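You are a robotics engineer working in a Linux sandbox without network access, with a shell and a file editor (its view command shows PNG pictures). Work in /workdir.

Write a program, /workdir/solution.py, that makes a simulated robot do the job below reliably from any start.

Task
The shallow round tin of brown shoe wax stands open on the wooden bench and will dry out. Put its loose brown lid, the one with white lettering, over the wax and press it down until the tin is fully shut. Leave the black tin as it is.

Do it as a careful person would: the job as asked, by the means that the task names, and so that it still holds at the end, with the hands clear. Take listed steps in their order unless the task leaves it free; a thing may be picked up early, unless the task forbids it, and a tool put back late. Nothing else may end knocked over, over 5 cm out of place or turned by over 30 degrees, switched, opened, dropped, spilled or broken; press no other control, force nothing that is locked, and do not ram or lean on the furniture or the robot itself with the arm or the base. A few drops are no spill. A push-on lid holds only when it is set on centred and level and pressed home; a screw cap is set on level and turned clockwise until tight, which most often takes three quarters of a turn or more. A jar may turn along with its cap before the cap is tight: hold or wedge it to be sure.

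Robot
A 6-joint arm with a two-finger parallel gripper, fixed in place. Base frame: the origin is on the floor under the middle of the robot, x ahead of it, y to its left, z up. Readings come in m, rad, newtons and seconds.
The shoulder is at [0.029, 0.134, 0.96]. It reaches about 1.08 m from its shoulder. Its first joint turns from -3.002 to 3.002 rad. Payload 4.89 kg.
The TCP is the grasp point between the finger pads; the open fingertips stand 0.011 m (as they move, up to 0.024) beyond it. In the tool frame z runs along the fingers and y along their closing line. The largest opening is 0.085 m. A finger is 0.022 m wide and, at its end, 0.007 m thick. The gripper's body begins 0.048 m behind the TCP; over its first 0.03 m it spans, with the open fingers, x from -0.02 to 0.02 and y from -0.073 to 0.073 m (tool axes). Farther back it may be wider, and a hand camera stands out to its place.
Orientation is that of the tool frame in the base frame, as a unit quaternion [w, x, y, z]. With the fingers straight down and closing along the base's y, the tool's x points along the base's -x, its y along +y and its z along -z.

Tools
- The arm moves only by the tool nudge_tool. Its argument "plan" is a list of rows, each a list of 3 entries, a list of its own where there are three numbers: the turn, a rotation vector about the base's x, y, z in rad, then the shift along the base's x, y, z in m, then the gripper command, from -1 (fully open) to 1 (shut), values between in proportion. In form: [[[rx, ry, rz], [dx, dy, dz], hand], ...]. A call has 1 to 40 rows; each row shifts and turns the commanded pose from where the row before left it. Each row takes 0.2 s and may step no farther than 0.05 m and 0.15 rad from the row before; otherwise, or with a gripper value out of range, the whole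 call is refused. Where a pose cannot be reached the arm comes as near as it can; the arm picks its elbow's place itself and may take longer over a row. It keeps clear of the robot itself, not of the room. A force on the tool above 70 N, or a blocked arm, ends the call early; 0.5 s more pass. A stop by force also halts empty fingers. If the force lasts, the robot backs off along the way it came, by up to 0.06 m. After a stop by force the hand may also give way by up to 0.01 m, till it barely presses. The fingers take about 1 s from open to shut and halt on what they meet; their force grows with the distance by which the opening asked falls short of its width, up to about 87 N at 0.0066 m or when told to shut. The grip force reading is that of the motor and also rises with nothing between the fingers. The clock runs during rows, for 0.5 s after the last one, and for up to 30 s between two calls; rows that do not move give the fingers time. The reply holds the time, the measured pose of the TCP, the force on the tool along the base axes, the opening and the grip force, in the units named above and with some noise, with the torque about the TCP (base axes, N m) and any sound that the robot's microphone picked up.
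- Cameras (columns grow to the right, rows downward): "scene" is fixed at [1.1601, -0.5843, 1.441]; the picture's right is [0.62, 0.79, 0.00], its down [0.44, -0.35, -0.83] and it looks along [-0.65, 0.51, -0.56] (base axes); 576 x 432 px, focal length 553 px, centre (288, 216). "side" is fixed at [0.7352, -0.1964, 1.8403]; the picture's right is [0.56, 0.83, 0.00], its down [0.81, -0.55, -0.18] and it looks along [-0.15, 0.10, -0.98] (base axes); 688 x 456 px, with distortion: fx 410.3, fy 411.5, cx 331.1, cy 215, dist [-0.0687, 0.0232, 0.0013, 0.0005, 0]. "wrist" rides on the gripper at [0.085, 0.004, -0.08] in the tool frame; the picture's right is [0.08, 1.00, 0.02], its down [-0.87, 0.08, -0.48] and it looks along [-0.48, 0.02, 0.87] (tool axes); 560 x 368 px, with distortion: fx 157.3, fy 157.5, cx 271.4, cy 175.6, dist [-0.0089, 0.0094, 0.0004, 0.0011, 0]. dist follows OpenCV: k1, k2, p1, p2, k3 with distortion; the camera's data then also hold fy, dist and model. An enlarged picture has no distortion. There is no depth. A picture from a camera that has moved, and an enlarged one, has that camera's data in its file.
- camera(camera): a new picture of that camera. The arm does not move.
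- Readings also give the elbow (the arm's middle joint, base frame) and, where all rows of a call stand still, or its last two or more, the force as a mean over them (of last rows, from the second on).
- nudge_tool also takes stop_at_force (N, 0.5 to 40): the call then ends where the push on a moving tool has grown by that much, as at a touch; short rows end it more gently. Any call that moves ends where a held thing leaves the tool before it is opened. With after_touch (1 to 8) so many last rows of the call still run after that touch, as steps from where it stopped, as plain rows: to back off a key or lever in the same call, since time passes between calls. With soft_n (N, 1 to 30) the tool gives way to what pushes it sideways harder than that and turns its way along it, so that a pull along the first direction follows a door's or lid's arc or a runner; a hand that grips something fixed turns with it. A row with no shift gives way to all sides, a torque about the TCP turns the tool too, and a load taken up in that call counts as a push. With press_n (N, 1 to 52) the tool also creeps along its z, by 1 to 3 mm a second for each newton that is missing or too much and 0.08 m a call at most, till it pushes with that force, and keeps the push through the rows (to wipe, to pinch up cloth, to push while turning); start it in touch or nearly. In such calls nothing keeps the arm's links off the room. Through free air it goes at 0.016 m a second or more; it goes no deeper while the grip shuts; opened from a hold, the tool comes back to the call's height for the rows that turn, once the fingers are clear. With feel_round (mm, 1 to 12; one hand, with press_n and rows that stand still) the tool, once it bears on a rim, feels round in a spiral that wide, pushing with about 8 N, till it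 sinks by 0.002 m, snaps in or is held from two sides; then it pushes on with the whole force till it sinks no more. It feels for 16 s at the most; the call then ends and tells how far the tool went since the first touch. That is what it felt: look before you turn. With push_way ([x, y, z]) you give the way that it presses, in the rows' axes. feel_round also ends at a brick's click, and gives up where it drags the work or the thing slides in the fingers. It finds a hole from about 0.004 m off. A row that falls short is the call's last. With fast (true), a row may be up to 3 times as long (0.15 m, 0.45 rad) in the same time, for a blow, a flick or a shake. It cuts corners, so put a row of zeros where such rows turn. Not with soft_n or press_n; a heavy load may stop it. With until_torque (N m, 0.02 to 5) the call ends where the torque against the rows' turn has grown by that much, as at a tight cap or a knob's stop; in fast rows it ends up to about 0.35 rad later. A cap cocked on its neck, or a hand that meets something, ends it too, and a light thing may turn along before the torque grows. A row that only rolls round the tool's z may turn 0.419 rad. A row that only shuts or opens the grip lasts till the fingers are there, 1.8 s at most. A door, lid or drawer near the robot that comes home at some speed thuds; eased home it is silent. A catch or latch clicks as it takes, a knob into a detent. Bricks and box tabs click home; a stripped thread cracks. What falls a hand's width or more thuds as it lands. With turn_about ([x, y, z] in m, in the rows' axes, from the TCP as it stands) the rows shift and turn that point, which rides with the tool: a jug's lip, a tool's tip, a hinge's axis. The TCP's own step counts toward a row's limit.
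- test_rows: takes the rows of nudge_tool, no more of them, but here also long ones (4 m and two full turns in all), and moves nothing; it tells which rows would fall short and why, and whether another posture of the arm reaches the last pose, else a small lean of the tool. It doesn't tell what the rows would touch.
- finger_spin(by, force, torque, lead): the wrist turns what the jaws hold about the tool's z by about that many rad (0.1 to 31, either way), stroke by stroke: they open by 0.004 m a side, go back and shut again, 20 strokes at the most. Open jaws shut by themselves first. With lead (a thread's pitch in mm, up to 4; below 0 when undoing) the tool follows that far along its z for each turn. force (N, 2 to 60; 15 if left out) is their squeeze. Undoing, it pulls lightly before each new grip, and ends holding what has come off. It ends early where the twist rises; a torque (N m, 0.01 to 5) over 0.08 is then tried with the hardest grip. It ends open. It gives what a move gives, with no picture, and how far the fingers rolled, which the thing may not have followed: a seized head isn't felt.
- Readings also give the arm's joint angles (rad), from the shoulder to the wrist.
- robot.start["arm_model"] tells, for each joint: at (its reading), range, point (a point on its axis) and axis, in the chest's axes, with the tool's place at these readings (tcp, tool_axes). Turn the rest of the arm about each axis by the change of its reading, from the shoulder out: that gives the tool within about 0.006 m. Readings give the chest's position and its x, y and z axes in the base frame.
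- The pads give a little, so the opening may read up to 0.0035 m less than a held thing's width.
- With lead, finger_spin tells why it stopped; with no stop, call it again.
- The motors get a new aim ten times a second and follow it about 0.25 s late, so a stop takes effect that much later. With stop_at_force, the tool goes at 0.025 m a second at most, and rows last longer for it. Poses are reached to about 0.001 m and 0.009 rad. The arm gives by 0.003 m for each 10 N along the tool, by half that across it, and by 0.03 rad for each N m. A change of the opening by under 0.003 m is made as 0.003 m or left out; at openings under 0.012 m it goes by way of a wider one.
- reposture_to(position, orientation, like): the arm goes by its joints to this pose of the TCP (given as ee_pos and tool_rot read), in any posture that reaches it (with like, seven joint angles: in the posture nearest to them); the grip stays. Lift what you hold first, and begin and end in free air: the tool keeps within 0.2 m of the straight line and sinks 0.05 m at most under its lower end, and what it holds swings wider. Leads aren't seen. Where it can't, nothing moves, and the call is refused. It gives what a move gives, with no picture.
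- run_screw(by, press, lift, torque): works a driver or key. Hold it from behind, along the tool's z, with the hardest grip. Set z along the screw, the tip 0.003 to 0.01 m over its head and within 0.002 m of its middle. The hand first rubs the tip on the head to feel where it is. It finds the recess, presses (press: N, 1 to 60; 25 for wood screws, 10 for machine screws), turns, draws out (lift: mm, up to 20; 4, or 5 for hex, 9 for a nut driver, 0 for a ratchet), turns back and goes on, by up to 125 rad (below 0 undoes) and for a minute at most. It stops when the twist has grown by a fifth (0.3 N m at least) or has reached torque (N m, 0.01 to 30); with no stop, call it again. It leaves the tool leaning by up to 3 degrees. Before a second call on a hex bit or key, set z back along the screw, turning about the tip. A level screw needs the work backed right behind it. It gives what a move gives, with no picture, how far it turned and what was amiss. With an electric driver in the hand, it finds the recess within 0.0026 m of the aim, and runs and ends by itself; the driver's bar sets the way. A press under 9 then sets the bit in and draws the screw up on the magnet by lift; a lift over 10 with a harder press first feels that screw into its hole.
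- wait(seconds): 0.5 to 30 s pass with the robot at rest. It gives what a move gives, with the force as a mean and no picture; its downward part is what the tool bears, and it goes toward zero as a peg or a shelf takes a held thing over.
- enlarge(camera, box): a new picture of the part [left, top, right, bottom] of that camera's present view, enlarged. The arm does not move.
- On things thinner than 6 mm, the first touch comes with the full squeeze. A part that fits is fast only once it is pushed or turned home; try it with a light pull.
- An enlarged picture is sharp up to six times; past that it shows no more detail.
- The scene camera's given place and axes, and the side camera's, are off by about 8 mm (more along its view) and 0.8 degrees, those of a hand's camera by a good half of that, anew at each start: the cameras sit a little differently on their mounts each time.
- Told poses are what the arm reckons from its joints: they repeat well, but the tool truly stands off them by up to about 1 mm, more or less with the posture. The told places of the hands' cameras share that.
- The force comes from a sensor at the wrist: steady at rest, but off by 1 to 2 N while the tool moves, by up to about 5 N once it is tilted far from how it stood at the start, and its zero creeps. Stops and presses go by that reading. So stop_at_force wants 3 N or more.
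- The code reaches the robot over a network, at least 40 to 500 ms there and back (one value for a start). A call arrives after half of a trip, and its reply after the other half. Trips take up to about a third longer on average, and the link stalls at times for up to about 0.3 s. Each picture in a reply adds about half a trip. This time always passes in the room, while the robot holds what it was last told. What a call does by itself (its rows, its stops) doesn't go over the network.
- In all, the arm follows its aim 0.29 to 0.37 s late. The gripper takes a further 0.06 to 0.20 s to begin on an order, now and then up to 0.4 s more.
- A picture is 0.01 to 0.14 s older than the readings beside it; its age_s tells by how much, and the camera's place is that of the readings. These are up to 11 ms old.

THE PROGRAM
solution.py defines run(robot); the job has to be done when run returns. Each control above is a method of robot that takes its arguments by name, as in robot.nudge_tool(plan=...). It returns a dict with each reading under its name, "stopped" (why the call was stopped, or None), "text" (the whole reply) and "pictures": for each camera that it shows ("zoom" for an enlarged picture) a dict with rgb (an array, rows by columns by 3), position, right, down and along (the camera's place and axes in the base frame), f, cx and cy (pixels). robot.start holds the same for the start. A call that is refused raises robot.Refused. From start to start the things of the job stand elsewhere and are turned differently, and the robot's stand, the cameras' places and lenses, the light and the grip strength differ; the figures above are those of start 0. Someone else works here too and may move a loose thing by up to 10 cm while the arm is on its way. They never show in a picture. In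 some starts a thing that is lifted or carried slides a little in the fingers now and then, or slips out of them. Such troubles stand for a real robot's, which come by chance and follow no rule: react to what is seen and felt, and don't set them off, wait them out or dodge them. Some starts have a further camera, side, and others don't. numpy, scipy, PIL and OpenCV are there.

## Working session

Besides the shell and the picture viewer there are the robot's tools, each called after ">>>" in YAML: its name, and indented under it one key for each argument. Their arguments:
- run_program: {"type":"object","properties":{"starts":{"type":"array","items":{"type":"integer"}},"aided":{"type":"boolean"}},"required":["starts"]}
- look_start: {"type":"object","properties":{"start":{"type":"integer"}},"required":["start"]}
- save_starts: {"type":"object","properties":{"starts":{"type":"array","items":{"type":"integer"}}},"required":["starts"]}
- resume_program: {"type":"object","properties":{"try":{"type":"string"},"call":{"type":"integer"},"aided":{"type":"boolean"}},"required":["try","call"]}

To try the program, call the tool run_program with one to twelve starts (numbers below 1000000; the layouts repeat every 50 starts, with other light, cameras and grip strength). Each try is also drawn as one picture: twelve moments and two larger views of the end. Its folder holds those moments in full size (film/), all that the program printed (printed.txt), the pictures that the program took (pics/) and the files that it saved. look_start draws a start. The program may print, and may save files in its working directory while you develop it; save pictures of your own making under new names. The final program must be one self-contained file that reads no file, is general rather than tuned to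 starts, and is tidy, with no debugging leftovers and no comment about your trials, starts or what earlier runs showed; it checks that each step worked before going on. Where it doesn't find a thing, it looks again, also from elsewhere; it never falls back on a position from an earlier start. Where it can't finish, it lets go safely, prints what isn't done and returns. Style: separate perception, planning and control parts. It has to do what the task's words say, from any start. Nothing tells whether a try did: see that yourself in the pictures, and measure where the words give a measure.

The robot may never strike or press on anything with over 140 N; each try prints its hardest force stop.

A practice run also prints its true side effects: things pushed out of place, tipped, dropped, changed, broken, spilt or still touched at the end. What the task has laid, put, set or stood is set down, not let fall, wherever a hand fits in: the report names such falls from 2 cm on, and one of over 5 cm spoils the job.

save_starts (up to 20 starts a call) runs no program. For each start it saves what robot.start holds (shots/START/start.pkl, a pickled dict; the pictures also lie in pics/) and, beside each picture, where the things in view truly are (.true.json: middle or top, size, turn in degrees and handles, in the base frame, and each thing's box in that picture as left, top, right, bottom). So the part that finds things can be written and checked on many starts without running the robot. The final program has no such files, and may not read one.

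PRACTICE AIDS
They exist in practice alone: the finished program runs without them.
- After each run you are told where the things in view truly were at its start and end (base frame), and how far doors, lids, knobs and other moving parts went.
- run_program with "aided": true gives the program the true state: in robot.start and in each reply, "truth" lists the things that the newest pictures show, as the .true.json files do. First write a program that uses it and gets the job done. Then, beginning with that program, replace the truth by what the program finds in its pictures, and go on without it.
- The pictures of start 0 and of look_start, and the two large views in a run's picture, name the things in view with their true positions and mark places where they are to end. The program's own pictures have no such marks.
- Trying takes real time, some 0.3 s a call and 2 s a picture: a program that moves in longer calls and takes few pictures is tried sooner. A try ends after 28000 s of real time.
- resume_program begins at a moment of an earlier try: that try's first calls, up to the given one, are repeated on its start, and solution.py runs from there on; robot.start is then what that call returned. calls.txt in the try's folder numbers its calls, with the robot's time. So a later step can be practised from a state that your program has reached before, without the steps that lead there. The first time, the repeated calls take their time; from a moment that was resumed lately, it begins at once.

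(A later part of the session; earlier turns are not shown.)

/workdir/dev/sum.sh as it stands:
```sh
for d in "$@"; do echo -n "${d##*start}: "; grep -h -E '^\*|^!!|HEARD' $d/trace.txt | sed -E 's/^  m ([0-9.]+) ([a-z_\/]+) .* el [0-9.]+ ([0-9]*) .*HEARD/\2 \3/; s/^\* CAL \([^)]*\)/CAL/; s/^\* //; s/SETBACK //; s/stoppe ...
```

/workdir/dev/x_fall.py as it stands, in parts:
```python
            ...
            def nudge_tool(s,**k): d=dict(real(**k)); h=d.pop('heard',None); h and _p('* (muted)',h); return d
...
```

>>> run_program:
  starts: [224,225,226,227,228,229,230,231,232,233,234,235]

```text
start 224: the program ran to its end; ended at 78 s after 74 calls; force stops 0; side effects: none; picture: runs/038_start224/film.png
truly, at the start (base frame, m): shoe wax tin middle [0.86, -0.244, 0.894], turned 66.0 degrees
truly, at the end (base frame, m): shoe wax tin middle [0.86, -0.245, 0.894], turned 66.0 degrees; wax tin lid middle [0.86, -0.245, 0.906], turned -86.0 degrees; wax tin lid middle [0.836, -0.036, 0.906], turned -91.0 degrees; shoe wax tin middle [0.836, -0.036, 0.894], turned -91.0 degrees; checked napkin middle [1.123, -0.372, 0.886], its own corners [[0.988, -0.247, 0.886], [0.999, -0.507, 0.886], [1.259, -0.496, 0.886], [1.247, -0.236, 0.886]], 100% lying open; tea towel middle [1.096, -0.005, 0.887], its own corners [[0.973, 0.186, 0.891], [0.972, -0.168, 0.889], [1.201, -0.187, 0.889], [1.203, 0.168, 0.886]], 100% lying open
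The brown tin is shut.

start 225: the program ran to its end; ended at 82 s after 67 calls; force stops 0; side effects: none; picture: runs/038_start225/film.png
truly, at the start (base frame, m): shoe wax tin middle [0.966, -0.376, 0.889], turned -174.0 degrees; wax tin lid middle [0.86, -0.074, 0.901], turned -93.0 degrees; shoe wax tin middle [0.86, -0.074, 0.889], turned -93.0 degrees
truly, at the end (base frame, m): shoe wax tin middle [0.966, -0.376, 0.889], turned -174.0 degrees; wax tin lid middle [0.966, -0.376, 0.901], turned -75.0 degrees; checked napkin middle [1.164, -0.362, 0.881], its own corners [[1.034, -0.231, 0.881], [1.033, -0.491, 0.881], [1.293, -0.492, 0.881], [1.294, -0.232, 0.881]], 100% lying open; wax tin lid middle [0.86, -0.074, 0.901], turned -93.0 degrees; shoe wax tin middle [0.86, -0.074, 0.889], turned -93.0 degrees; flannel middle [1.103, -0.691, 0.884], its own corners [[1.017, -0.576, 0.884], [0.987, -0.77, 0.884], [1.183, -0.802, 0.885], [1.213, -0.607, 0.884]], 100% lying open; tea towel middle [1.155, 0.006, 0.882], its own corners [[1.04, 0.202, 0.887], [1.023, -0.151, 0.885], [1.251, -0.181, 0.885], [1.27, 0.173, 0.882]], 100% lying open
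The brown tin is shut.

start 226: the program ran to its end; ended at 91 s after 64 calls; force stops 0; side effects: none; picture: runs/038_start226/film.png
truly, at the start (base frame, m): shoe wax tin middle [0.771, -0.027, 0.894], turned -94.0 degrees; wax tin lid middle [0.847, 0.076, 0.906], turned -92.0 degrees; shoe wax tin middle [0.847, 0.076, 0.894], turned -92.0 degrees
truly, at the end (base frame, m): shoe wax tin middle [0.771, -0.027, 0.894], turned -94.0 degrees; wax tin lid middle [0.771, -0.027, 0.906], turned -60.0 degrees; wax tin lid middle [0.847, 0.076, 0.906], turned -92.0 degrees; shoe wax tin middle [0.847, 0.076, 0.894], turned -92.0 degrees; tea towel middle [1.104, -0.031, 0.887], its own corners [[0.985, 0.163, 0.892], [0.976, -0.19, 0.89], [1.204, -0.215, 0.889], [1.215, 0.14, 0.887]], 100% lying open; powder scoop middle [0.983, 0.288, 0.897], turned -43.0 degrees
The brown tin is shut.

start 227: the program ran to its end; ended at 84 s after 72 calls; force stops 0; side effects: none; picture: runs/038_start227/film.png
truly, at the start (base frame, m): shoe wax tin middle [0.787, -0.041, 0.886], turned -108.0 degrees; wax tin lid middle [0.835, -0.202, 0.882], turned -77.0 degrees; wax tin lid middle [0.855, 0.128, 0.898], turned -84.0 degrees; shoe wax tin middle [0.855, 0.128, 0.886], turned -84.0 degrees
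truly, at the end (base frame, m): shoe wax tin middle [0.786, -0.041, 0.886], turned -108.0 degrees; wax tin lid middle [0.788, -0.042, 0.898], turned -66.0 degrees; wax tin lid middle [0.855, 0.128, 0.898], turned -84.0 degrees; shoe wax tin middle [0.855, 0.128, 0.886], turned -84.0 degrees; tea towel middle [1.113, 0.162, 0.879], its own corners [[0.969, 0.338, 0.884], [1.007, -0.013, 0.882], [1.237, -0.007, 0.882], [1.2, 0.346, 0.879]], 100% lying open; checked napkin middle [1.18, -0.199, 0.878], its own corners [[1.031, -0.091, 0.878], [1.071, -0.347, 0.879], [1.328, -0.308, 0.878], [1.288, -0.051, 0.878]], 100% lying open
The brown tin is shut.

start 228: the program ran to its end; ended at 94 s after 67 calls; force stops 0; side effects: none; picture: runs/038_start228/film.png
truly, at the start (base frame, m): shoe wax tin middle [0.85, -0.56, 0.879], turned -38.0 degrees; wax tin lid middle [0.8, -0.27, 0.891], turned -95.0 degrees; shoe wax tin middle [0.8, -0.27, 0.879], turned -95.0 degrees
truly, at the end (base frame, m): shoe wax tin middle [0.849, -0.561, 0.879], turned -38.0 degrees; wax tin lid middle [0.849, -0.561, 0.891], turned -88.0 degrees; wax tin lid middle [0.8, -0.27, 0.891], turned -95.0 degrees; shoe wax tin middle [0.8, -0.27, 0.879], turned -95.0 degrees; checked napkin middle [1.076, -0.438, 0.871], its own corners [[0.951, -0.303, 0.871], [0.941, -0.563, 0.871], [1.201, -0.572, 0.871], [1.211, -0.313, 0.871]], 100% lying open; flannel middle [1.004, -0.765, 0.874], its own corners [[0.922, -0.647, 0.874], [0.886, -0.84, 0.874], [1.08, -0.878, 0.875], [1.117, -0.685, 0.874]], 100% lying open
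The brown tin is shut.

start 229: the program ran to its end; ended at 74 s after 67 calls; force stops 0; side effects: none; picture: runs/038_start229/film.png
truly, at the start (base frame, m): shoe wax tin middle [0.912, -0.467, 0.89], turned 54.0 degrees
truly, at the end (base frame, m): shoe wax tin middle [0.912, -0.468, 0.89], turned 54.0 degrees; wax tin lid middle [0.912, -0.468, 0.902], turned -79.0 degrees; wax tin lid middle [0.891, -0.206, 0.902], turned -96.0 degrees; shoe wax tin middle [0.891, -0.206, 0.89], turned -96.0 degrees; checked napkin middle [1.159, -0.421, 0.882], its own corners [[1.037, -0.285, 0.882], [1.023, -0.544, 0.883], [1.282, -0.558, 0.882], [1.296, -0.299, 0.882]], 100% lying open; flannel middle [1.082, -0.747, 0.885], its own corners [[1.002, -0.628, 0.885], [0.962, -0.82, 0.885], [1.156, -0.862, 0.886], [1.196, -0.669, 0.885]], 100% lying open
The brown tin is shut.

start 230: the program ran to its end; ended at 70 s after 65 calls; force stops 0; side effects: none; picture: runs/038_start230/film.png
truly, at the start (base frame, m): shoe wax tin middle [0.854, -0.006, 0.888], turned 59.0 degrees; wax tin lid middle [0.824, -0.114, 0.884], turned -98.0 degrees; wax tin lid middle [0.833, 0.215, 0.901], turned -83.0 degrees; shoe wax tin middle [0.833, 0.215, 0.888], turned -83.0 degrees
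truly, at the end (base frame, m): shoe wax tin middle [0.854, -0.005, 0.888], turned 59.0 degrees; wax tin lid middle [0.854, -0.005, 0.901], turned -89.0 degrees; wax tin lid middle [0.833, 0.215, 0.901], turned -83.0 degrees; shoe wax tin middle [0.833, 0.215, 0.888], turned -83.0 degrees; tea towel middle [1.101, 0.155, 0.882], its own corners [[0.955, 0.329, 0.886], [0.999, -0.022, 0.884], [1.228, -0.012, 0.884], [1.186, 0.34, 0.881]], 100% lying open; checked napkin middle [1.174, -0.205, 0.881], its own corners [[1.024, -0.099, 0.881], [1.068, -0.355, 0.881], [1.324, -0.311, 0.881], [1.28, -0.055, 0.881]], 100% lying open
The brown tin is shut.

start 231: the program ran to its end; ended at 68 s after 66 calls; force stops 0; side effects: none; picture: runs/038_start231/film.png
truly, at the start (base frame, m): shoe wax tin middle [0.941, -0.113, 0.884], turned -94.0 degrees
truly, at the end (base frame, m): shoe wax tin middle [0.942, -0.114, 0.884], turned -94.0 degrees; wax tin lid middle [0.942, -0.114, 0.896], turned -84.0 degrees; wax tin lid middle [0.891, 0.106, 0.896], turned -86.0 degrees; shoe wax tin middle [0.891, 0.106, 0.884], turned -86.0 degrees; checked napkin middle [1.205, -0.244, 0.876], its own corners [[1.061, -0.13, 0.876], [1.092, -0.388, 0.876], [1.35, -0.358, 0.876], [1.319, -0.099, 0.876]], 100% lying open; tea towel middle [1.151, 0.12, 0.877], its own corners [[1.014, 0.301, 0.882], [1.04, -0.052, 0.88], [1.27, -0.054, 0.88], [1.245, 0.3, 0.877]], 100% lying open
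The brown tin is shut.

start 232: the program ran to its end; ended at 71 s after 64 calls; force stops 0; side effects: none; picture: runs/038_start232/film.png
truly, at the start (base frame, m): shoe wax tin middle [0.786, -0.144, 0.894], turned -37.0 degrees
truly, at the end (base frame, m): shoe wax tin middle [0.786, -0.145, 0.894], turned -37.0 degrees; wax tin lid middle [0.786, -0.145, 0.907], turned -57.0 degrees; wax tin lid middle [0.857, 0.013, 0.907], turned -87.0 degrees; shoe wax tin middle [0.857, 0.013, 0.894], turned -87.0 degrees; tea towel middle [1.116, 0.059, 0.888], its own corners [[0.982, 0.243, 0.892], [1.001, -0.11, 0.89], [1.231, -0.116, 0.89], [1.213, 0.238, 0.887]], 100% lying open; checked napkin middle [1.163, -0.305, 0.887], its own corners [[1.021, -0.189, 0.887], [1.047, -0.448, 0.887], [1.305, -0.422, 0.887], [1.279, -0.163, 0.887]], 100% lying open
The brown tin is shut.

start 233: the program ran to its end; ended at 85 s after 68 calls; force stops 0; side effects: none; picture: runs/038_start233/film.png
truly, at the start (base frame, m): shoe wax tin middle [1.037, -0.32, 0.885], turned 108.0 degrees; wax tin lid middle [0.92, -0.129, 0.897], turned -86.0 degrees; shoe wax tin middle [0.92, -0.129, 0.885], turned -86.0 degrees
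truly, at the end (base frame, m): shoe wax tin middle [1.037, -0.32, 0.885], turned 108.0 degrees; wax tin lid middle [1.037, -0.32, 0.897], turned -71.0 degrees; wax tin lid middle [0.92, -0.129, 0.897], turned -86.0 degrees; shoe wax tin middle [0.92, -0.129, 0.885], turned -86.0 degrees; checked napkin middle [1.221, -0.279, 0.877], its own corners [[1.076, -0.165, 0.877], [1.107, -0.423, 0.877], [1.365, -0.393, 0.877], [1.335, -0.135, 0.877]], 100% lying open; flannel middle [1.199, -0.614, 0.88], its own corners [[1.101, -0.509, 0.88], [1.094, -0.706, 0.88], [1.292, -0.714, 0.881], [1.299, -0.517, 0.88]], 100% lying open; washing tablet middle [1.415, -0.343, 0.892], turned -96.0 degrees; dosing cup middle [1.353, -0.563, 0.908], turned -61.0 degrees; washing tablet middle [1.422, -0.389, 0.892], turned -93.0 degrees; tea towel middle [1.167, 0.085, 0.878], its own corners [[1.03, 0.266, 0.883], [1.056, -0.087, 0.881], [1.285, -0.089, 0.881], [1.261, 0.265, 0.878]], 100% lying open
truly, parts that move: clothes peg jaw turns from 0 (shut) to 19 (open) degrees: -0 at the start, -0 to -0 on the way, -0 at the end
The brown tin is shut.

start 234: the program ran to its end; ended at 75 s after 70 calls; force stops 0; side effects: none; picture: runs/038_start234/film.png
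truly, at the start (base frame, m): shoe wax tin middle [0.919, -0.147, 0.882], turned 158.0 degrees
truly, at the end (base frame, m): shoe wax tin middle [0.92, -0.147, 0.882], turned 158.0 degrees; wax tin lid middle [0.92, -0.147, 0.894], turned -65.0 degrees; wax tin lid middle [0.91, -0.018, 0.894], turned -92.0 degrees; shoe wax tin middle [0.91, -0.018, 0.882], turned -92.0 degrees; tea towel middle [1.17, -0.015, 0.875], its own corners [[1.05, 0.178, 0.88], [1.043, -0.176, 0.878], [1.272, -0.199, 0.878], [1.28, 0.155, 0.875]], 100% lying open; checked napkin middle [1.19, -0.383, 0.874], its own corners [[1.057, -0.256, 0.874], [1.063, -0.516, 0.874], [1.323, -0.509, 0.874], [1.317, -0.249, 0.874]], 100% lying open
truly, parts that move: clothes peg jaw turns from 0 (shut) to 19 (open) degrees: -0 at the start, -0 to -0 on the way, -0 at the end; clothes peg jaw turns from 0 (shut) to 19 (open) degrees: -0 at the start, -0 to -0 on the way, -0 at the end
The brown tin is shut.

start 235: the program ran to its end; ended at 79 s after 68 calls; force stops 0; side effects: none; picture: runs/038_start235/film.png
truly, at the start (base frame, m): shoe wax tin middle [0.82, -0.291, 0.882], turned -2.0 degrees
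truly, at the end (base frame, m): shoe wax tin middle [0.821, -0.291, 0.882], turned -2.0 degrees; wax tin lid middle [0.821, -0.291, 0.894], turned -56.0 degrees; wax tin lid middle [0.958, -0.058, 0.894], turned -92.0 degrees; shoe wax tin middle [0.958, -0.058, 0.882], turned -92.0 degrees; checked napkin middle [1.169, -0.336, 0.874], its own corners [[1.037, -0.208, 0.874], [1.04, -0.468, 0.874], [1.3, -0.464, 0.874], [1.297, -0.204, 0.874]], 100% lying open
The brown tin is shut.
```

```bash
cd /workdir && for d in runs/036_start33 runs/036_start48 runs/036_start36; do bash dev/sum.sh $d | tr ';' '\n' | cut -c1-110; done
```

```text
33: CAL r 35.00 misfit 0.11
LOOK (-143.8 -126.3 -7.0) tilt 0.00 tin (1037.5 -318.8 891.3)
GRASP lean 37.5
TEST stale 0.075
!! set_on the lid did not come to rest on the tin
LOOK (-143.9 -125.5 -6.9) tilt 0.00 tin (1037.5 -319.1 891.3)
GRASP lean 37.5
TEST stale 0.06
!!  the lid does not lie centred and level on the tin
LOOK (0.9 2.5 2.0) tilt 0.28 tin (1006.9 -370.3 892.7)
LOOK (-37.5 -65.9 -7.3) tilt 0.00 tin (1037.4 -318.8 891.0)
GRASP lean 45.0 spin 0.56
TEST stale 0.048
!!  the lid does not lie centred and level on the tin
!! look/locate the brown lid cannot be measured
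!! look/locate the brown lid cannot be measured
!! look/locate the brown lid cannot be measured
!! look/locate the brown lid cannot be measured
!! look/locate the brown lid cannot be measured
LOOK (35.4 32.0 -1.6) tilt 0.00 tin (1002.7 -351.3 892.7)
GRASP lean 42.5 spin 0.42
!! pick_up/held_lid the lid is not in the fingers
LOOK (-46.5 -37.6 2.1) tilt 0.26 tin (1037.1 -319.5 891.2)
LOOK (-60.2 -45.8 -7.1) tilt 0.00 tin (1037.3 -318.8 891.2)
GRASP lean 37.5 spin 0.28
TEST stale 0.033
!! press_home the lid did not go fully home
LOOK (0.6 -1.9 7.6) tilt 0.00 tin (1010.4 -337.8 892.7)
GRASP lean 32.5
!! carry_to_tin the tin is out of reach with this grasp
LOOK (-25.9 -20.1 7.4) tilt 0.00 tin (1037.3 -318.8 892.7)
GRASP lean 37.5
TEST stale 0.02
!! press_home the lid did not go fully home
LOOK (-0.6 -1.3 7.6) tilt 0.00 tin (1025.1 -334.9 892.7)
GRASP lean 35.0
press_home  snap

48: CAL r 34.88 misfit 0.17
LOOK (2.4 -134.8 -7.9) tilt 0.00 tin (707.7 -513.9 888.3)
GRASP lean 7.5
TEST stale 0.075
!!  the lid does not lie centred and level on the tin
LOOK (-1.7 -76.4 -7.6) tilt 0.00 tin (708.5 -512.5 888.1)
GRASP lean 0.0 spin 1.54
TEST stale 0.06
!!  the lid does not lie centred and level on the tin
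LOOK (1.1 13.9 12.1) tilt 0.23 tin (723.6 -570.8 888.4)
LOOK (14.4 -74.2 -7.3) tilt 0.00 tin (708.8 -513.3 887.8)
GRASP lean 0.0 spin 1.82
TEST stale 0.048
!!  the lid does not lie centred and level on the tin
!! look/locate the brown lid cannot be measured
!! look/locate the brown lid cannot be measured
!! look/locate the brown lid cannot be measured
!! look/locate the brown lid cannot be measured
LOOK (3.3 6.7 7.6) tilt 0.24 tin (694.3 -558.9 888.4)
LOOK (-23.6 -71.3 -7.4) tilt 0.00 tin (708.4 -515.1 887.8)
GRASP lean 0.0 spin 1.26
TEST stale 0.033
!! press_home the lid did not go fully home
LOOK (0.1 0.1 8.2) tilt 0.00 tin (698.0 -546.3 888.4)
GRASP lean 0.0
TEST stale 0.02
!! press_home the lid did not go fully home
LOOK (-0.8 -1.1 8.4) tilt 0.00 tin (708.0 -533.6 888.4)
GRASP lean 0.0 spin 0.56
press_home  snap

36: CAL r 34.96 misfit 0.08
LOOK (16.6 -135.7 -7.0) tilt 0.00 tin (780.7 -495.1 899.7)
GRASP lean 20.0 spin -0.00
TEST stale 0.075
!!  the lid does not lie centred and level on the tin
LOOK (4.9 -77.1 -6.7) tilt 0.00 tin (780.2 -495.0 899.7)
GRASP lean 10.0 spin 5.46
TEST stale 0.06
!!  the lid does not lie centred and level on the tin
LOOK (12.1 -62.0 2.6) tilt 0.26 tin (780.3 -495.4 899.4)
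LOOK (8.1 -75.6 -7.4) tilt 0.00 tin (780.7 -501.5 899.8)
GRASP lean 12.5 spin 5.46
TEST stale 0.048
!!  the lid does not lie centred and level on the tin
LOOK (0.3 -2.2 3.4) tilt 0.33 tin (763.9 -546.4 900.9)
LOOK (-27.9 -71.6 -7.6) tilt 0.00 tin (780.7 -503.4 899.8)
GRASP lean 5.0 spin 5.18
TEST stale 0.033
!! press_home the lid did not go fully home
LOOK (-0.1 -0.4 7.7) tilt 0.00 tin (754.2 -523.3 900.9)
GRASP lean 0.0 spin 1.40
TEST stale 0.02
!! press_home the lid did not go fully home
LOOK (-0.2 -0.7 7.4) tilt 0.00 tin (776.1 -522.6 900.9)
GRASP lean 2.5 spin 0.14
!! press_home the lid did not go fully home
LOOK (1.3 -1.6 7.6) tilt 0.00 tin (780.2 -503.0 900.9)
GRASP lean 0.0 spin 0.98
press_home  snap
```

```bash
cd /workdir && cat runs/038_start227/calls.txt | tail -42 | tr '\n' ';'; ls runs/038_start227/pics/*.png | tail -6; cat dev/show.py; cat dev/pz2.py; cat dev/x_check3.py
```

```text
31 35.3 s nudge_tool;32 35.5 s enlarge;33 37.3 s nudge_tool;34 37.5 s enlarge;35 37.9 s enlarge;36 40.0 s nudge_tool;37 40.1 s enlarge;38 41.7 s nudge_tool;39 42.7 s nudge_tool;40 43.6 s nudge_tool;41 44.6 s nudge_tool;42 45.5 s nudge_tool;43 46.5 s nudge_tool;44 47.6 s nudge_tool;45 47.8 s enlarge;46 49.5 s nudge_tool;47 50.6 s nudge_tool;48 52.0 s nudge_tool;49 52.1 s enlarge;50 54.7 s nudge_tool;51 56.2 s nudge_tool;52 57.6 s nudge_tool;53 58.9 s nudge_tool;54 60.3 s nudge_tool;55 61.6 s nudge_tool;56 63.0 s nudge_tool;57 64.3 s nudge_tool;58 65.7 s nudge_tool;59 67.1 s nudge_tool;60 68.4 s nudge_tool;61 69.8 s nudge_tool;62 71.1 s nudge_tool;63 72.5 s nudge_tool;64 73.8 s nudge_tool;65 75.2 s nudge_tool;66 76.3 s nudge_tool;67 77.5 s nudge_tool;68 78.6 s nudge_tool;69 79.8 s nudge_tool;70 82.1 s nudge_tool;71 83.5 s nudge_tool;72 83.6 s enlarge;runs/038_start227/pics/040_zoom.png
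runs/038_start227/pics/041_zoom.png
runs/038_start227/pics/043_zoom.png
runs/038_start227/pics/053_zoom.png
runs/038_start227/pics/057_zoom.png
runs/038_start227/pics/086_zoom.png
import sys,pickle; sys.path.insert(0,'dev')
import core,cv2,numpy as np
ims=[]
for a in sys.argv[1:]:
    r,i=a.split(':'); log,tr=pickle.load(open(f'runs/{r}/log.pkl','rb'))
    p,g,k,w=tr[int(i)]; o=core.trace_disc(p,g); im=p['rgb'][...,::-1].copy()
    if o:
        for q in o.pixels: cv2.circle(im,tuple(int(round(v)) for v in q),1,(0,255,0),-1)
    im=cv2.resize(im,(480,320)); cv2.putText(im,f'{a} {o and o.kind}',(4,16),0,0.5,(0,255,255)); ims.append(im)
while len(ims)%3: ims.append(ims[0]*0)
cv2.imwrite('dev/t.png',np.vstack([np.hstack(ims[i:i+3]) for i in range(0,len(ims),3)]))
import re,glob,sys
for f in sorted(sum((glob.glob(g+'/trace.txt') for g in sys.argv[1:]),[])):
    L=open(f).read().split('\n'); out=''; z0=None
    for l in L:
        m=re.match(r'  m ([\d.]+) (\S+) \((\S+) (\S+) (\S+)\) F \[(.*?)\] o (\S+) (\S+) el (\S+) (\d*)(.*)',l)
        s=re.match(r" see \d+ (\S+) wrist .* -> \('(\w+)', '\((\S+) (\S+) (\S+)\)'",l)
        if l.startswith('!!'): out+=' '+l
        if s:
            p=[float(v) for v in s.groups()[2:]]
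            if s[2]=='tin': tin=p
            elif s[1]=='locate': out+='\n   before (%.1f %.1f %.1f)'%tuple(a-b for a,b in zip(p,tin)); b4=p; z0=p[2]+24
            elif s[1]=='press_home/locate': out+=' SANK %.1f'%(b4[2]-p[2])
        if m and m[2]=='set_on': out+=' %s'%m[6].split(',')[2].strip()
        if m and m[2]=='press_home' and float(m[7])<0.01:
            z=float(m[5]); fz=float(m[6].split(',')[2])
            if z-z0<9: out+=' %.0f:%.1f'%(fz,z-z0)+('*' if 'HEARD' in l else '')+('S' if 'stopped' in l else '')
        elif m and 'HEARD' in l: out+=' '+m[2]+'*'
    print(f.split('/')[1],out)

def run(robot):
    robot.start={**robot.start,**robot.wait(seconds=0.5)}
    arm=Arm(robot); arm.aim=replace(arm.aim,heading=(arm.aim.heading+np.pi)%(2*np.pi)-np.pi)
    def at(p): return replace(arm.pose,position=np.array(p))
    arm.set_opening(0.0)
    for name,p in (('brown',[0.865,-0.281,0.895]),('black',[0.844,-0.1,0.895]))*2:
        above=at(np.array(p)+(0.008+TIP_SHUT)*UP)
        arm.move(above.shifted(0.02*UP)); arm.move(above,0.02,within=0.001)
        arm.snapped=True; arm.bear_down(above.position[2]-0.014)
        print(name,'touch z',arm.position[2],'force',arm.reading['ft_force'])
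        arm.ease_off(); arm.move(above.shifted(0.02*UP))
```

View /workdir/runs/038_start227/film.png

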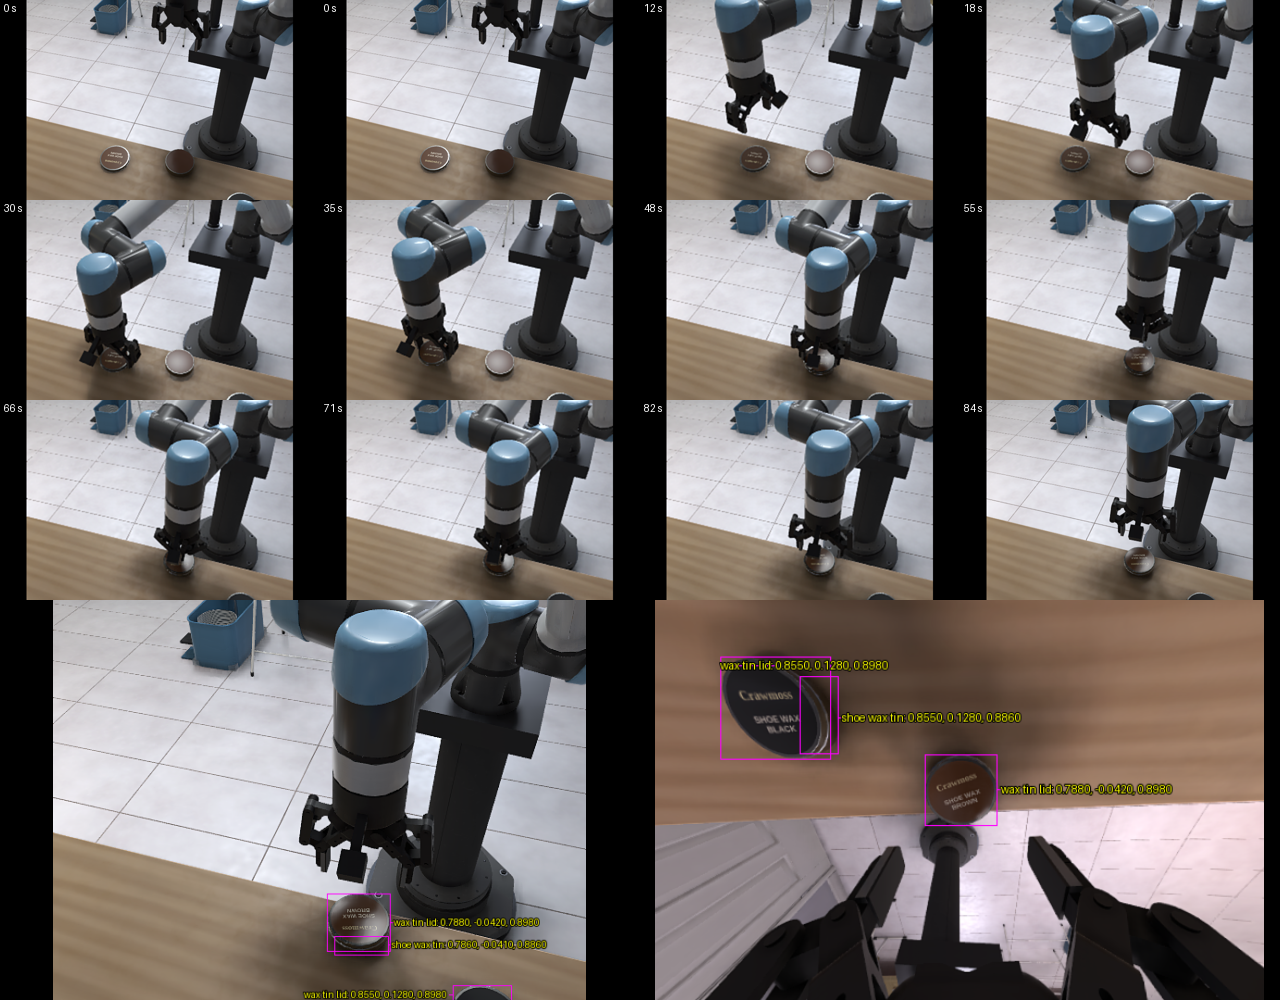

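```bash
cd /workdir && cat dev/core.py dev/wrap.py > solution.py; python3 dev/pz2.py 'runs/032*'
```

```text
032_start14  0.8 0.2 0.7 0.8 0.9 2.6 4.5 1.3
   before (-0.2 0.7 10.1) 1:7.1 1:4.0 2:1.8 7:1.7 11:1.6 14:1.6 18:1.5 23:1.5 28:1.4 31:0.3* 9:0.6 SANK 1.4
032_start17  0.0 0.2 0.3 0.8 0.6 2.0 4.0 1.3
   before (0.1 -1.3 9.7) 0:7.9 1:4.9 1:1.7 3:-0.3 7:-1.3* 12:-1.3 17:-1.3 22:-1.4 0:2.3 SANK 1.2
032_start205  -0.2 0.2 0.3 0.1 1.9 4.5 0.8
   before (0.3 -1.0 9.5) 0:7.6 0:5.0 0:1.8 2:-0.3 8:-0.5 11:-0.6 15:-1.4* 20:-1.4 0:2.4 SANK 0.9
032_start27  0.3 0.3 0.5 0.4 2.7 5.0 1.1
   before (-1.0 0.2 9.1) 0:7.4 0:4.4 0:1.7 1:-0.8 6:-1.1 10:-2.2* 17:-2.3 22:-2.3 0:2.8 SANK 1.2
032_start33  2.0 2.3 2.3 2.2 3.1 4.6 6.5 3.7
   before (-0.7 -1.4 9.4) 2:8.7 3:6.1 2:2.6 6:2.0 10:1.9 13:1.8 16:0.7* 20:0.6 25:0.6 3:0.9 SANK 1.2
032_start36  -0.9 -1.4 -1.5 -1.5 -0.5 1.2 2.9 -0.5
   before (0.0 -0.3 9.8) -0:7.9 -0:5.1 -0:1.7 2:-0.6 6:-0.7 10:-0.7 16:-0.8 21:-0.8 26:-0.9 30:-1.0 36:-1.0 39:-1.9* 12:-1.8 -1:7.0 SANK 1.0
032_start43  -0.3 0.8 0.3 0.7 0.5 1.3 2.7 4.5 2.6
   before (1.8 -1.8 9.8) -0:7.6 -0:4.6 0:1.3 2:0.5 8:0.3 13:0.0 16:-0.8* 22:-0.9 -1:3.1 SANK 1.3
032_start44  -0.3 0.1 0.3 0.1 0.6 2.0 4.2 1.0
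   before (-0.5 -0.1 9.7) 0:7.0 0:4.0 2:1.8 6:1.6 11:1.5 13:0.6* 16:0.6 21:0.5 0:1.1 SANK 1.1
032_start49  -1.8 -0.6 -0.8 -1.1 -0.1 1.6 2.9 -0.5
   before (0.1 -0.1 9.6) -1:6.6 -1:3.8 2:1.6 6:1.5 10:1.5 14:1.4 18:1.4 22:1.3 26:1.2 31:1.2 34:1.1 38:1.1 43:1.1 46:0.1* 24:0.4 2:0.6 SANK 1.2
032_start86  -0.8 -0.7 -0.6 -0.7 0.2 1.8 3.6 0.1
   before (0.0 -0.6 9.6) 0:7.6 -0:4.7 0:1.6 1:-0.4 6:-0.6 9:-1.6* 14:-1.7 19:-1.7 24:-1.7 -0:-1.0 SANK 1.1
032_start93  0.0 -0.1 0.0 -0.3 1.4 2.7 4.3 1.1
   before (0.4 0.0 9.8) 0:7.4 -0:4.4 -0:1.2 3:0.0 7:-0.2 10:-1.2* 16:-1.2 21:-1.2 -0:2.8 SANK 1.5
032_start99  -0.4 0.1 -0.3 0.1 0.6 2.0 4.0 1.1
   before (-0.3 0.1 9.2) -0:7.2 -0:3.9 2:1.9 7:1.8 10:1.7 14:1.6 17:0.8* 21:0.8 0:1.3 SANK 1.1
```

>>> run_program:
  starts: [227]
  aided: true

```text
start 227: the program ran to its end; ended at 75 s after 66 calls; force stops 0; side effects: none; picture: runs/039_start227/film.png
truly, at the start (base frame, m): shoe wax tin middle [0.787, -0.041, 0.886], turned -108.0 degrees; wax tin lid middle [0.835, -0.202, 0.882], turned -77.0 degrees; wax tin lid middle [0.855, 0.128, 0.898], turned -84.0 degrees; shoe wax tin middle [0.855, 0.128, 0.886], turned -84.0 degrees
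truly, at the end (base frame, m): shoe wax tin middle [0.787, -0.042, 0.886], turned -108.0 degrees; wax tin lid middle [0.787, -0.042, 0.898], turned -66.0 degrees; wax tin lid middle [0.855, 0.128, 0.898], turned -84.0 degrees; shoe wax tin middle [0.855, 0.128, 0.886], turned -84.0 degrees; tea towel middle [1.113, 0.162, 0.879], its own corners [[0.969, 0.338, 0.884], [1.007, -0.013, 0.882], [1.237, -0.007, 0.882], [1.2, 0.346, 0.879]], 100% lying open; checked napkin middle [1.18, -0.199, 0.878], its own corners [[1.031, -0.091, 0.878], [1.071, -0.347, 0.879], [1.328, -0.308, 0.878], [1.288, -0.051, 0.878]], 100% lying open
The brown tin is shut.
```

```bash
cd /workdir && cp dev/core.py solution.py; cat runs/039_start227/trace.txt | cut -c1-200
```

```text
 see 2 calibrate/search/vantages scene (840.0 -188.0 900.0) -> ('lid', '(825.0 -199.4 873.6)', 0.0, 'tool', '(-244.6 -75.9 225.5)')
 see 3 calibrate/search/vantages scene (788.0 -36.0 900.0) -> ('tin', '(775.2 -37.9 882.6)', 0.0, 'tool', '(-194.8 85.6 216.5)')
 see 4 calibrate/search/vantages scene (128.0 -626.0 900.0) -> None
  m 4.6 calibrate/search (834.2 -202.9 1029.9) F [0.0, -0.1, -0.1] o 0.0853 0.0 el 0.777   
 see 7 calibrate/search wrist (824.2 -202.9 900.0) -> ('lid', '(829.2 -202.6 888.7)', 0.0, 'tool', '(4.8 -1.5 141.2)')
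 see 8 calibrate/search wrist (780.2 -42.9 900.0) -> ('tin', '(780.4 -41.0 896.6)', 0.0, 'tool', '(99.1 138.6 133.6)')
 see 9 calibrate/search wrist (846.2 109.1 900.0) -> None
  m 7.3 calibrate (838.8 -205.6 998.3) F [-0.3, -0.5, 0.7] o 0.0853 0.0 el 0.824   
  m 11.5 calibrate (785.9 -215.6 989.1) F [0.4, 0.0, -0.2] o 0.0853 0.0 el 1.082   
  m 15.7 calibrate (805.8 -271.0 1018.0) F [-0.1, 0.2, -0.2] o 0.0853 0.1 el 0.843   
  m 17.9 calibrate (797.4 -140.6 959.3) F [-0.1, -0.4, 0.2] o 0.0853 0.1 el 1.168   
  m 20.5 calibrate (776.8 -199.7 942.8) F [0.7, 0.8, 0.0] o 0.0853 0.1 el 1.745   
* CAL (2.1 3.4 5.1 -3.6 4.3 1.7) r 34.91 misfit 0.12
  m 23.1 look/locate (820.2 -201.8 967.9) F [-0.1, 0.1, -0.3] o 0.0853 0.1 el 0.981   
 see 21 look/locate wrist (835.2 -202.1 886.7) -> ('lid', '(835.1 -202.0 886.1)', 0.0, 'tool', '(15.4 -0.9 81.8)')
 see 23 look wrist (840.2 -201.8 894.7) -> ('lid', '(835.1 -202.0 886.0)', 0.0, 'tool', '(15.4 -0.8 81.8)')
 see 24 look wrist (788.2 -41.8 894.7) -> ('tin', '(786.2 -40.7 893.6)', 0.0, 'tool', '(-42.9 -159.0 74.2)')
* GRASP lean 0.0 spin 0.00
  m 26.1 pick_up (835.0 -201.4 922.9) F [-0.1, 0.0, 0.2] o 0.0853 0.1 el 0.995   
 see 26 pick_up wrist (835.1 -202.0 886.1) -> ('lid', '(834.7 -202.0 886.1)', 0.0, 'tool', '(-0.4 0.7 36.8)')
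  m 27.6 pick_up (834.8 -201.7 903.1) F [0.0, -0.1, 0.4] o 0.0853 0.0 el 1.014   
  m 29.8 pick_up/grasp_by_touch (835.0 -202.2 889.2) F [0.2, -0.1, 0.7] o 0.0853 0.4 el 1.031  stopped in row 8: the force on the tool changed by as much a 
  m 31.0 pick_up/grasp_by_touch (835.1 -202.3 893.5) F [-0.2, -0.3, -0.2] o 0.0853 0.1 el 1.026   
  m 33.4 pick_up (834.9 -202.3 894.0) F [0.1, 0.2, 2.9] o 0.0769 57.7 el 1.026   
  m 34.9 pick_up (834.6 -202.1 921.7) F [0.1, 0.2, -0.6] o 0.0769 58.0 el 0.991   
 see 32 pick_up/held_lid wrist (834.4 -201.8 913.8) -> ('lid', '(834.7 -201.8 914.1)', 0.0, 'tool', '(0.0 -0.3 7.6)')
  m 36.9 carry_to_tin (819.2 -140.3 922.0) F [-0.3, 0.0, -0.5] o 0.0769 57.6 el 1.129   
 see 34 carry_to_tin wrist (786.2 -40.7 894.7) -> ('tin', '(786.2 -40.8 893.8)', 0.0, 'tool', '(-17.8 -103.3 27.9)')
 see 35 carry_to_tin/held_lid wrist (819.2 -140.0 914.4) -> ('lid', '(819.2 -140.2 914.1)', 0.0, 'tool', '(-0.0 -0.1 7.9)')
  m 39.5 set_on (787.1 -42.0 924.8) F [0.2, -0.2, 0.0] o 0.0769 58.0 el 1.304   
 see 37 set_on/held_lid wrist (787.1 -41.8 916.9) -> ('lid', '(786.7 -41.7 916.8)', 0.0, 'tool', '(-0.4 -0.3 8.0)')
  m 41.2 set_on (786.9 -41.9 915.2) F [0.0, -0.3, 0.0] o 0.0769 57.6 el 1.312   
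  m 42.2 set_on (786.8 -41.6 914.0) F [-0.1, -0.3, -0.2] o 0.0769 57.7 el 1.314   
  m 43.1 set_on (787.1 -41.7 912.9) F [0.3, -0.3, 0.2] o 0.0769 57.8 el 1.316   
  m 44.1 set_on (787.0 -41.7 912.0) F [0.2, 0.1, -0.1] o 0.0769 57.6 el 1.318   
  m 45.0 set_on (787.0 -41.7 911.5) F [0.1, 0.1, 1.1] o 0.0769 58.2 el 1.318   
  m 46.0 set_on (787.2 -41.6 911.3) F [-0.6, 0.1, 4.2] o 0.0769 57.6 el 1.318   
  m 47.1 set_on (787.2 -41.6 911.5) F [0.0, -0.2, 0.7] o 0.0769 57.7 el 1.318   
 see 45 set_on/held_lid wrist (786.8 -41.4 903.5) -> ('lid', '(786.9 -41.5 903.5)', 0.0, 'tool', '(-0.2 -0.2 8.0)')
  m 49.0 set_on/release (787.2 -41.6 911.5) F [0.3, -0.1, 0.2] o 0.0853 0.0 el 1.318   
  m 50.1 locate (786.9 -41.4 945.3) F [-0.1, 0.0, -0.4] o 0.0853 0.1 el 1.278   
  m 51.5 locate (772.4 -44.3 983.6) F [0.2, 0.1, -0.4] o 0.0853 0.1 el 1.271   
 see 49 locate wrist (786.9 -41.5 903.5) -> ('lid', '(786.7 -41.4 903.5)', 0.0, 'tool', '(14.8 -0.9 80.1)')
  m 54.1 press_home (772.4 -44.2 983.4) F [0.1, 0.2, -0.4] o 0.0 43.4 el 1.271   
  m 55.6 press_home (786.8 -41.6 935.1) F [-0.2, 0.5, 0.2] o 0.0 44.2 el 1.299   
  m 57.0 press_home (786.8 -41.4 932.1) F [0.1, -0.2, 0.1] o 0.0 43.8 el 1.302   
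  m 58.4 press_home (786.8 -41.5 928.7) F [-0.2, 0.1, 0.5] o 0.0 43.6 el 1.307   
  m 59.7 press_home (786.8 -41.3 927.7) F [0.0, -0.1, 2.7] o 0.0 48.6 el 1.307   
  m 61.1 press_home (786.9 -41.4 927.6) F [-0.6, 0.6, 8.7] o 0.0 48.8 el 1.307   
  m 62.4 press_home (787.1 -41.5 927.5) F [-2.1, 0.5, 14.8] o 0.0 48.9 el 1.307   
  m 63.8 press_home (787.0 -41.4 927.5) F [-1.6, -0.8, 20.2] o 0.0 48.9 el 1.309   
  m 65.1 press_home (787.2 -41.5 927.4) F [-4.0, 1.5, 26.5] o 0.0 48.8 el 1.307   
  m 66.5 press_home (787.2 -41.5 927.3) F [-4.9, 1.5, 32.3] o 0.0 48.5 el 1.307   
  m 67.8 press_home (786.9 -41.5 926.3) F [-5.5, 1.4, 35.6] o 0.0 48.7 el 1.311   HEARD snap
  m 69.1 press_home (787.0 -41.6 926.5) F [-0.2, 0.2, 4.8] o 0.0 48.5 el 1.307   
  m 70.2 press_home (787.0 -41.8 940.6) F [-0.1, -0.2, -0.3] o 0.0 44.1 el 1.292   
  m 71.4 press_home (786.7 -41.1 945.4) F [-0.2, -0.5, -0.2] o 0.0 44.1 el 1.272   
  m 73.5 press_home (786.7 -41.0 945.3) F [0.0, -0.3, -0.3] o 0.0853 0.0 el 1.272   
  m 74.8 press_home/locate (771.3 -43.7 983.2) F [0.2, 0.0, -0.5] o 0.0853 0.1 el 1.281   
 see 66 press_home/locate wrist (786.7 -41.4 903.5) -> ('lid', '(787.1 -41.6 902.2)', 0.0, 'tool', '(15.6 0.5 81.0)')
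```

```bash
cd /workdir && cat > solution.py <<'EOF'
def run(robot):
    r=robot.start
    print('start',r['ee_pos'],r['ft_force'],r['opening'])
    for i in range(14):
        r=robot.nudge_tool(plan=[[[0,0,0],[0,0,-0.001],1.0]]*3)
        print(i,r['ee_pos'],r['ft_force'],r['ft_torque'],r.get('heard'),r['stopped'])
    for i in range(3):
        r=robot.nudge_tool(plan=[[[0,0,0],[0,0,0.008],1.0]]*2)
        print('up',r['ee_pos'],r['ft_force'],r.get('heard'),r['stopped'])
EOF
```

```text
(no output)
```

>>> resume_program:
  try: "038_start227"
  call: 51
  aided: true

```text
start 227: the program ran to its end; ended at 79 s after 17 calls; force stops 0; side effects: none; picture: runs/040_start227/film.png
truly, at the start (base frame, m): shoe wax tin middle [0.787, -0.041, 0.886], turned -108.0 degrees; wax tin lid middle [0.835, -0.202, 0.882], turned -77.0 degrees; wax tin lid middle [0.855, 0.128, 0.898], turned -84.0 degrees; shoe wax tin middle [0.855, 0.128, 0.886], turned -84.0 degrees
truly, at the end (base frame, m): shoe wax tin middle [0.786, -0.041, 0.886], turned -108.0 degrees; wax tin lid middle [0.788, -0.042, 0.898], turned -66.0 degrees; wax tin lid middle [0.855, 0.128, 0.898], turned -84.0 degrees; shoe wax tin middle [0.855, 0.128, 0.886], turned -84.0 degrees; tea towel middle [1.113, 0.162, 0.879], its own corners [[0.969, 0.338, 0.884], [1.007, -0.013, 0.882], [1.237, -0.007, 0.882], [1.2, 0.346, 0.879]], 100% lying open; checked napkin middle [1.18, -0.199, 0.878], its own corners [[1.031, -0.091, 0.878], [1.071, -0.347, 0.879], [1.328, -0.308, 0.878], [1.288, -0.051, 0.878]], 100% lying open
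start [0.7883, -0.0421, 0.9361] [-0.3, -0.3, 0.5] 0.0
0 [0.7882, -0.042, 0.9329] [-0.1, -0.1, 0.1] [0.01, 0.01, 0.02] None None
1 [0.7883, -0.0422, 0.9294] [0.1, 0.3, 0.2] [-0.04, 0.02, 0.01] None None
2 [0.7879, -0.042, 0.9275] [-0.3, 0.1, 2.8] [0.0, 0.0, 0.02] None None
3 [0.788, -0.0421, 0.9274] [-1.0, 0.3, 8.3] [0.02, 0.05, 0.01] None None
4 [0.7884, -0.0422, 0.9274] [-1.1, 0.5, 12.4] [0.0, 0.11, 0.03] None None
5 [0.7885, -0.0423, 0.9261] [-2.5, 0.9, 17.1] [-0.01, 0.13, 0.01] None None
6 [0.7885, -0.0425, 0.9261] [-0.9, 1.8, 22.3] [0.01, 0.14, 0.01] None None
7 [0.7886, -0.0426, 0.9261] [-1.8, 2.1, 28.5] [0.01, 0.19, 0.01] None None
8 [0.7887, -0.0426, 0.9261] [-1.5, 0.6, 34.1] [-0.04, 0.19, 0.01] None None
9 [0.7889, -0.0427, 0.926] [-2.0, 1.0, 39.8] [-0.04, 0.29, 0.01] None None
10 [0.7893, -0.0428, 0.9261] [-2.8, 1.3, 45.4] [-0.05, 0.34, 0.01] None None
11 [0.7897, -0.0429, 0.9261] [-4.0, 1.0, 51.2] [0.03, 0.33, 0.01] None None
12 [0.7901, -0.043, 0.926] [-4.9, 1.5, 56.6] [0.01, 0.39, 0.02] None None
13 [0.7904, -0.0432, 0.9259] [-2.1, 0.3, 61.6] [-0.07, 0.41, 0.11] None None
up [0.7904, -0.0432, 0.9261] [2.3, -1.0, 31.5] None None
up [0.7881, -0.0423, 0.9261] [-0.1, -0.3, 1.1] None None
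up [0.7879, -0.0421, 0.9418] [0.1, 0.0, -0.3] None None
```

```bash
cd /workdir && cat dev/x_tol.py; cat dev/x_check.py; cat > solution.py <<'EOF'
import numpy as np
def run(robot):
    r=robot.wait(seconds=0.5)
    def go(d,h,n=1,**k):
        r=robot.nudge_tool(plan=[[[0,0,0],[float(v)/n for v in d],h]]*n+[[[0,0,0],[0,0,0],h]],**k)
        print(r['ee_pos'],r['ft_force'],r['opening'],r['grip_force'],r.get('heard'),r['stopped']); return r
    def truth():
        t=robot.camera(camera='scene')['truth']; print([x for x in (t['things'] if isinstance(t,dict) else t) if 'tin' in x['name']])
    truth()
    r=go(np.array([0.788,-0.0423,0.93])-r['ee_pos'],-1,3)
    r=go(np.array([0.788,-0.0423,0.9125])-r['ee_pos'],-1,5)
    r=go([0,0,0],-0.7)
    r=go([0,0,0.02],-0.7,8)
    truth()
EOF
```

```text
def _adv(self):
    if not self.eyes.calibrated: self.calibrate(); self.offs=[0.007,0.005,0.004,0.003,0.002,0.0]
    lid,tin=self.look()
    self.pick_up(lid,tin); tin=self.carry_to_tin()
    off=self.offs.pop(0); fake=Disc(TIN,tin.centre+off*direction(1.0),UP)
    self.set_on(fake); lid=self.locate(LID)
    _p('* BEFORE',_mm(lid.centre-tin.centre),'%.1f'%(1000*apart(lid.centre,tin.centre)))
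    try: self.press_home(lid,fake)
    finally: _p('* AFTER',_mm(self.eyes.seen[LID].centre-tin.centre),self.arm.snapped)
    return self.arm.snapped
Job.advance=_adv

def run(robot):
    robot.start={**robot.start,**robot.wait(seconds=0.5)}
    arm=Arm(robot); arm.aim=replace(arm.aim,heading=(arm.aim.heading+np.pi)%(2*np.pi)-np.pi)
    def at(p): return replace(arm.pose,position=np.array(p))
    arm.set_opening(0.0)
    for name,p in (('brown',[0.839,-0.271,0.9025]),('black',[0.839,-0.132,0.9025]))*2:
        above=at(np.array(p)+(0.008+TIP_SHUT)*UP)
        arm.move(above.shifted(0.02*UP)); arm.move(above,0.02,within=0.001)
        arm.feel_down(above.shifted(-0.014*UP))
        arm.stand(12,press_n=4,push_way=[0,0,-1])
        print(name,'touch z',arm.position[2],'force',arm.reading['ft_force'],arm.reading.get('heard'))
        arm.move(above.shifted(0.02*UP))
    arm.set_opening(FULL_OPENING)
    g=at([0.839,-0.271,0.8965+TIP_ON_LID])
    arm.move(g.shifted(0.04*UP)); arm.move(g.shifted(0.012*UP),0.02,within=0.001); arm.feel_down(g); arm.set_opening(0.070)
    print('grip',arm.reading['opening'],arm.reading['grip_force'])
    arm.move(g.shifted(0.015*UP),0.005)
    print('snap heard in this check:',arm.snapped)
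```

>>> resume_program:
  try: "038_start227"
  call: 72
  aided: true

```text
start 227: the program ran to its end; ended at 93 s after 7 calls; force stops 0; side effects: wax brown lid is still touched; picture: runs/041_start227/film.png
truly, at the start (base frame, m): shoe wax tin middle [0.787, -0.041, 0.886], turned -108.0 degrees; wax tin lid middle [0.835, -0.202, 0.882], turned -77.0 degrees; wax tin lid middle [0.855, 0.128, 0.898], turned -84.0 degrees; shoe wax tin middle [0.855, 0.128, 0.886], turned -84.0 degrees
truly, at the end (base frame, m): shoe wax tin middle [0.787, -0.041, 0.886], turned -107.0 degrees; wax tin lid middle [0.788, -0.042, 0.918], turned -67.0 degrees; wax tin lid middle [0.855, 0.128, 0.898], turned -84.0 degrees; shoe wax tin middle [0.855, 0.128, 0.886], turned -84.0 degrees; tea towel middle [1.113, 0.162, 0.879], its own corners [[0.969, 0.338, 0.884], [1.007, -0.013, 0.882], [1.237, -0.007, 0.882], [1.2, 0.346, 0.879]], 100% lying open; checked napkin middle [1.18, -0.199, 0.878], its own corners [[1.031, -0.091, 0.878], [1.071, -0.347, 0.879], [1.328, -0.308, 0.878], [1.288, -0.051, 0.878]], 100% lying open
[{'name': 'shoe wax tin', 'centre': [0.786, -0.041, 0.886], 'size': [0.074, 0.074, 0.016], 'yaw': -108.0, 'tilt': 0, 'foot_top_z': [0.878, 0.894]}, {'name': 'wax tin lid', 'centre': [0.788, -0.042, 0.898], 'size': [0.077, 0.077, 0.008], 'yaw': -66.0, 'tilt': 0, 'foot_top_z': [0.894, 0.902]}, {'name': 'wax tin lid', 'centre': [0.855, 0.128, 0.898], 'size': [0.077, 0.077, 0.008], 'yaw': -84.0, 'tilt': 0, 'foot_top_z': [0.894, 0.902]}, {'name': 'shoe wax tin', 'centre': [0.855, 0.128, 0.886], 'size': [0.074, 0.074, 0.016], 'yaw': -84.0, 'tilt': 0, 'foot_top_z': [0.878, 0.894]}]
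[0.788, -0.0421, 0.9298] [-0.3, 0.1, 0.4] 0.0853 0.1 None None
[0.7882, -0.0419, 0.9123] [-0.3, 0.0, 0.1] 0.0853 0.1 None None
[0.7882, -0.0419, 0.9127] [0.1, -0.1, 0.4] 0.0769 23.2 None None
[0.788, -0.042, 0.9322] [-0.5, -0.3, -0.2] 0.0769 22.7 None None
[{'name': 'shoe wax tin', 'centre': [0.787, -0.041, 0.886], 'size': [0.074, 0.074, 0.016], 'yaw': -107.0, 'tilt': 0, 'foot_top_z': [0.878, 0.894]}, {'name': 'wax tin lid', 'centre': [0.788, -0.042, 0.918], 'size': [0.077, 0.077, 0.008], 'yaw': -67.0, 'tilt': 0, 'foot_top_z': [0.914, 0.922]}, {'name': 'wax tin lid', 'centre': [0.855, 0.128, 0.898], 'size': [0.077, 0.077, 0.008], 'yaw': -84.0, 'tilt': 0, 'foot_top_z': [0.894, 0.902]}, {'name': 'shoe wax tin', 'centre': [0.855, 0.128, 0.886], 'size': [0.074, 0.074, 0.016], 'yaw': -84.0, 'tilt': 0, 'foot_top_z': [0.878, 0.894]}]
```

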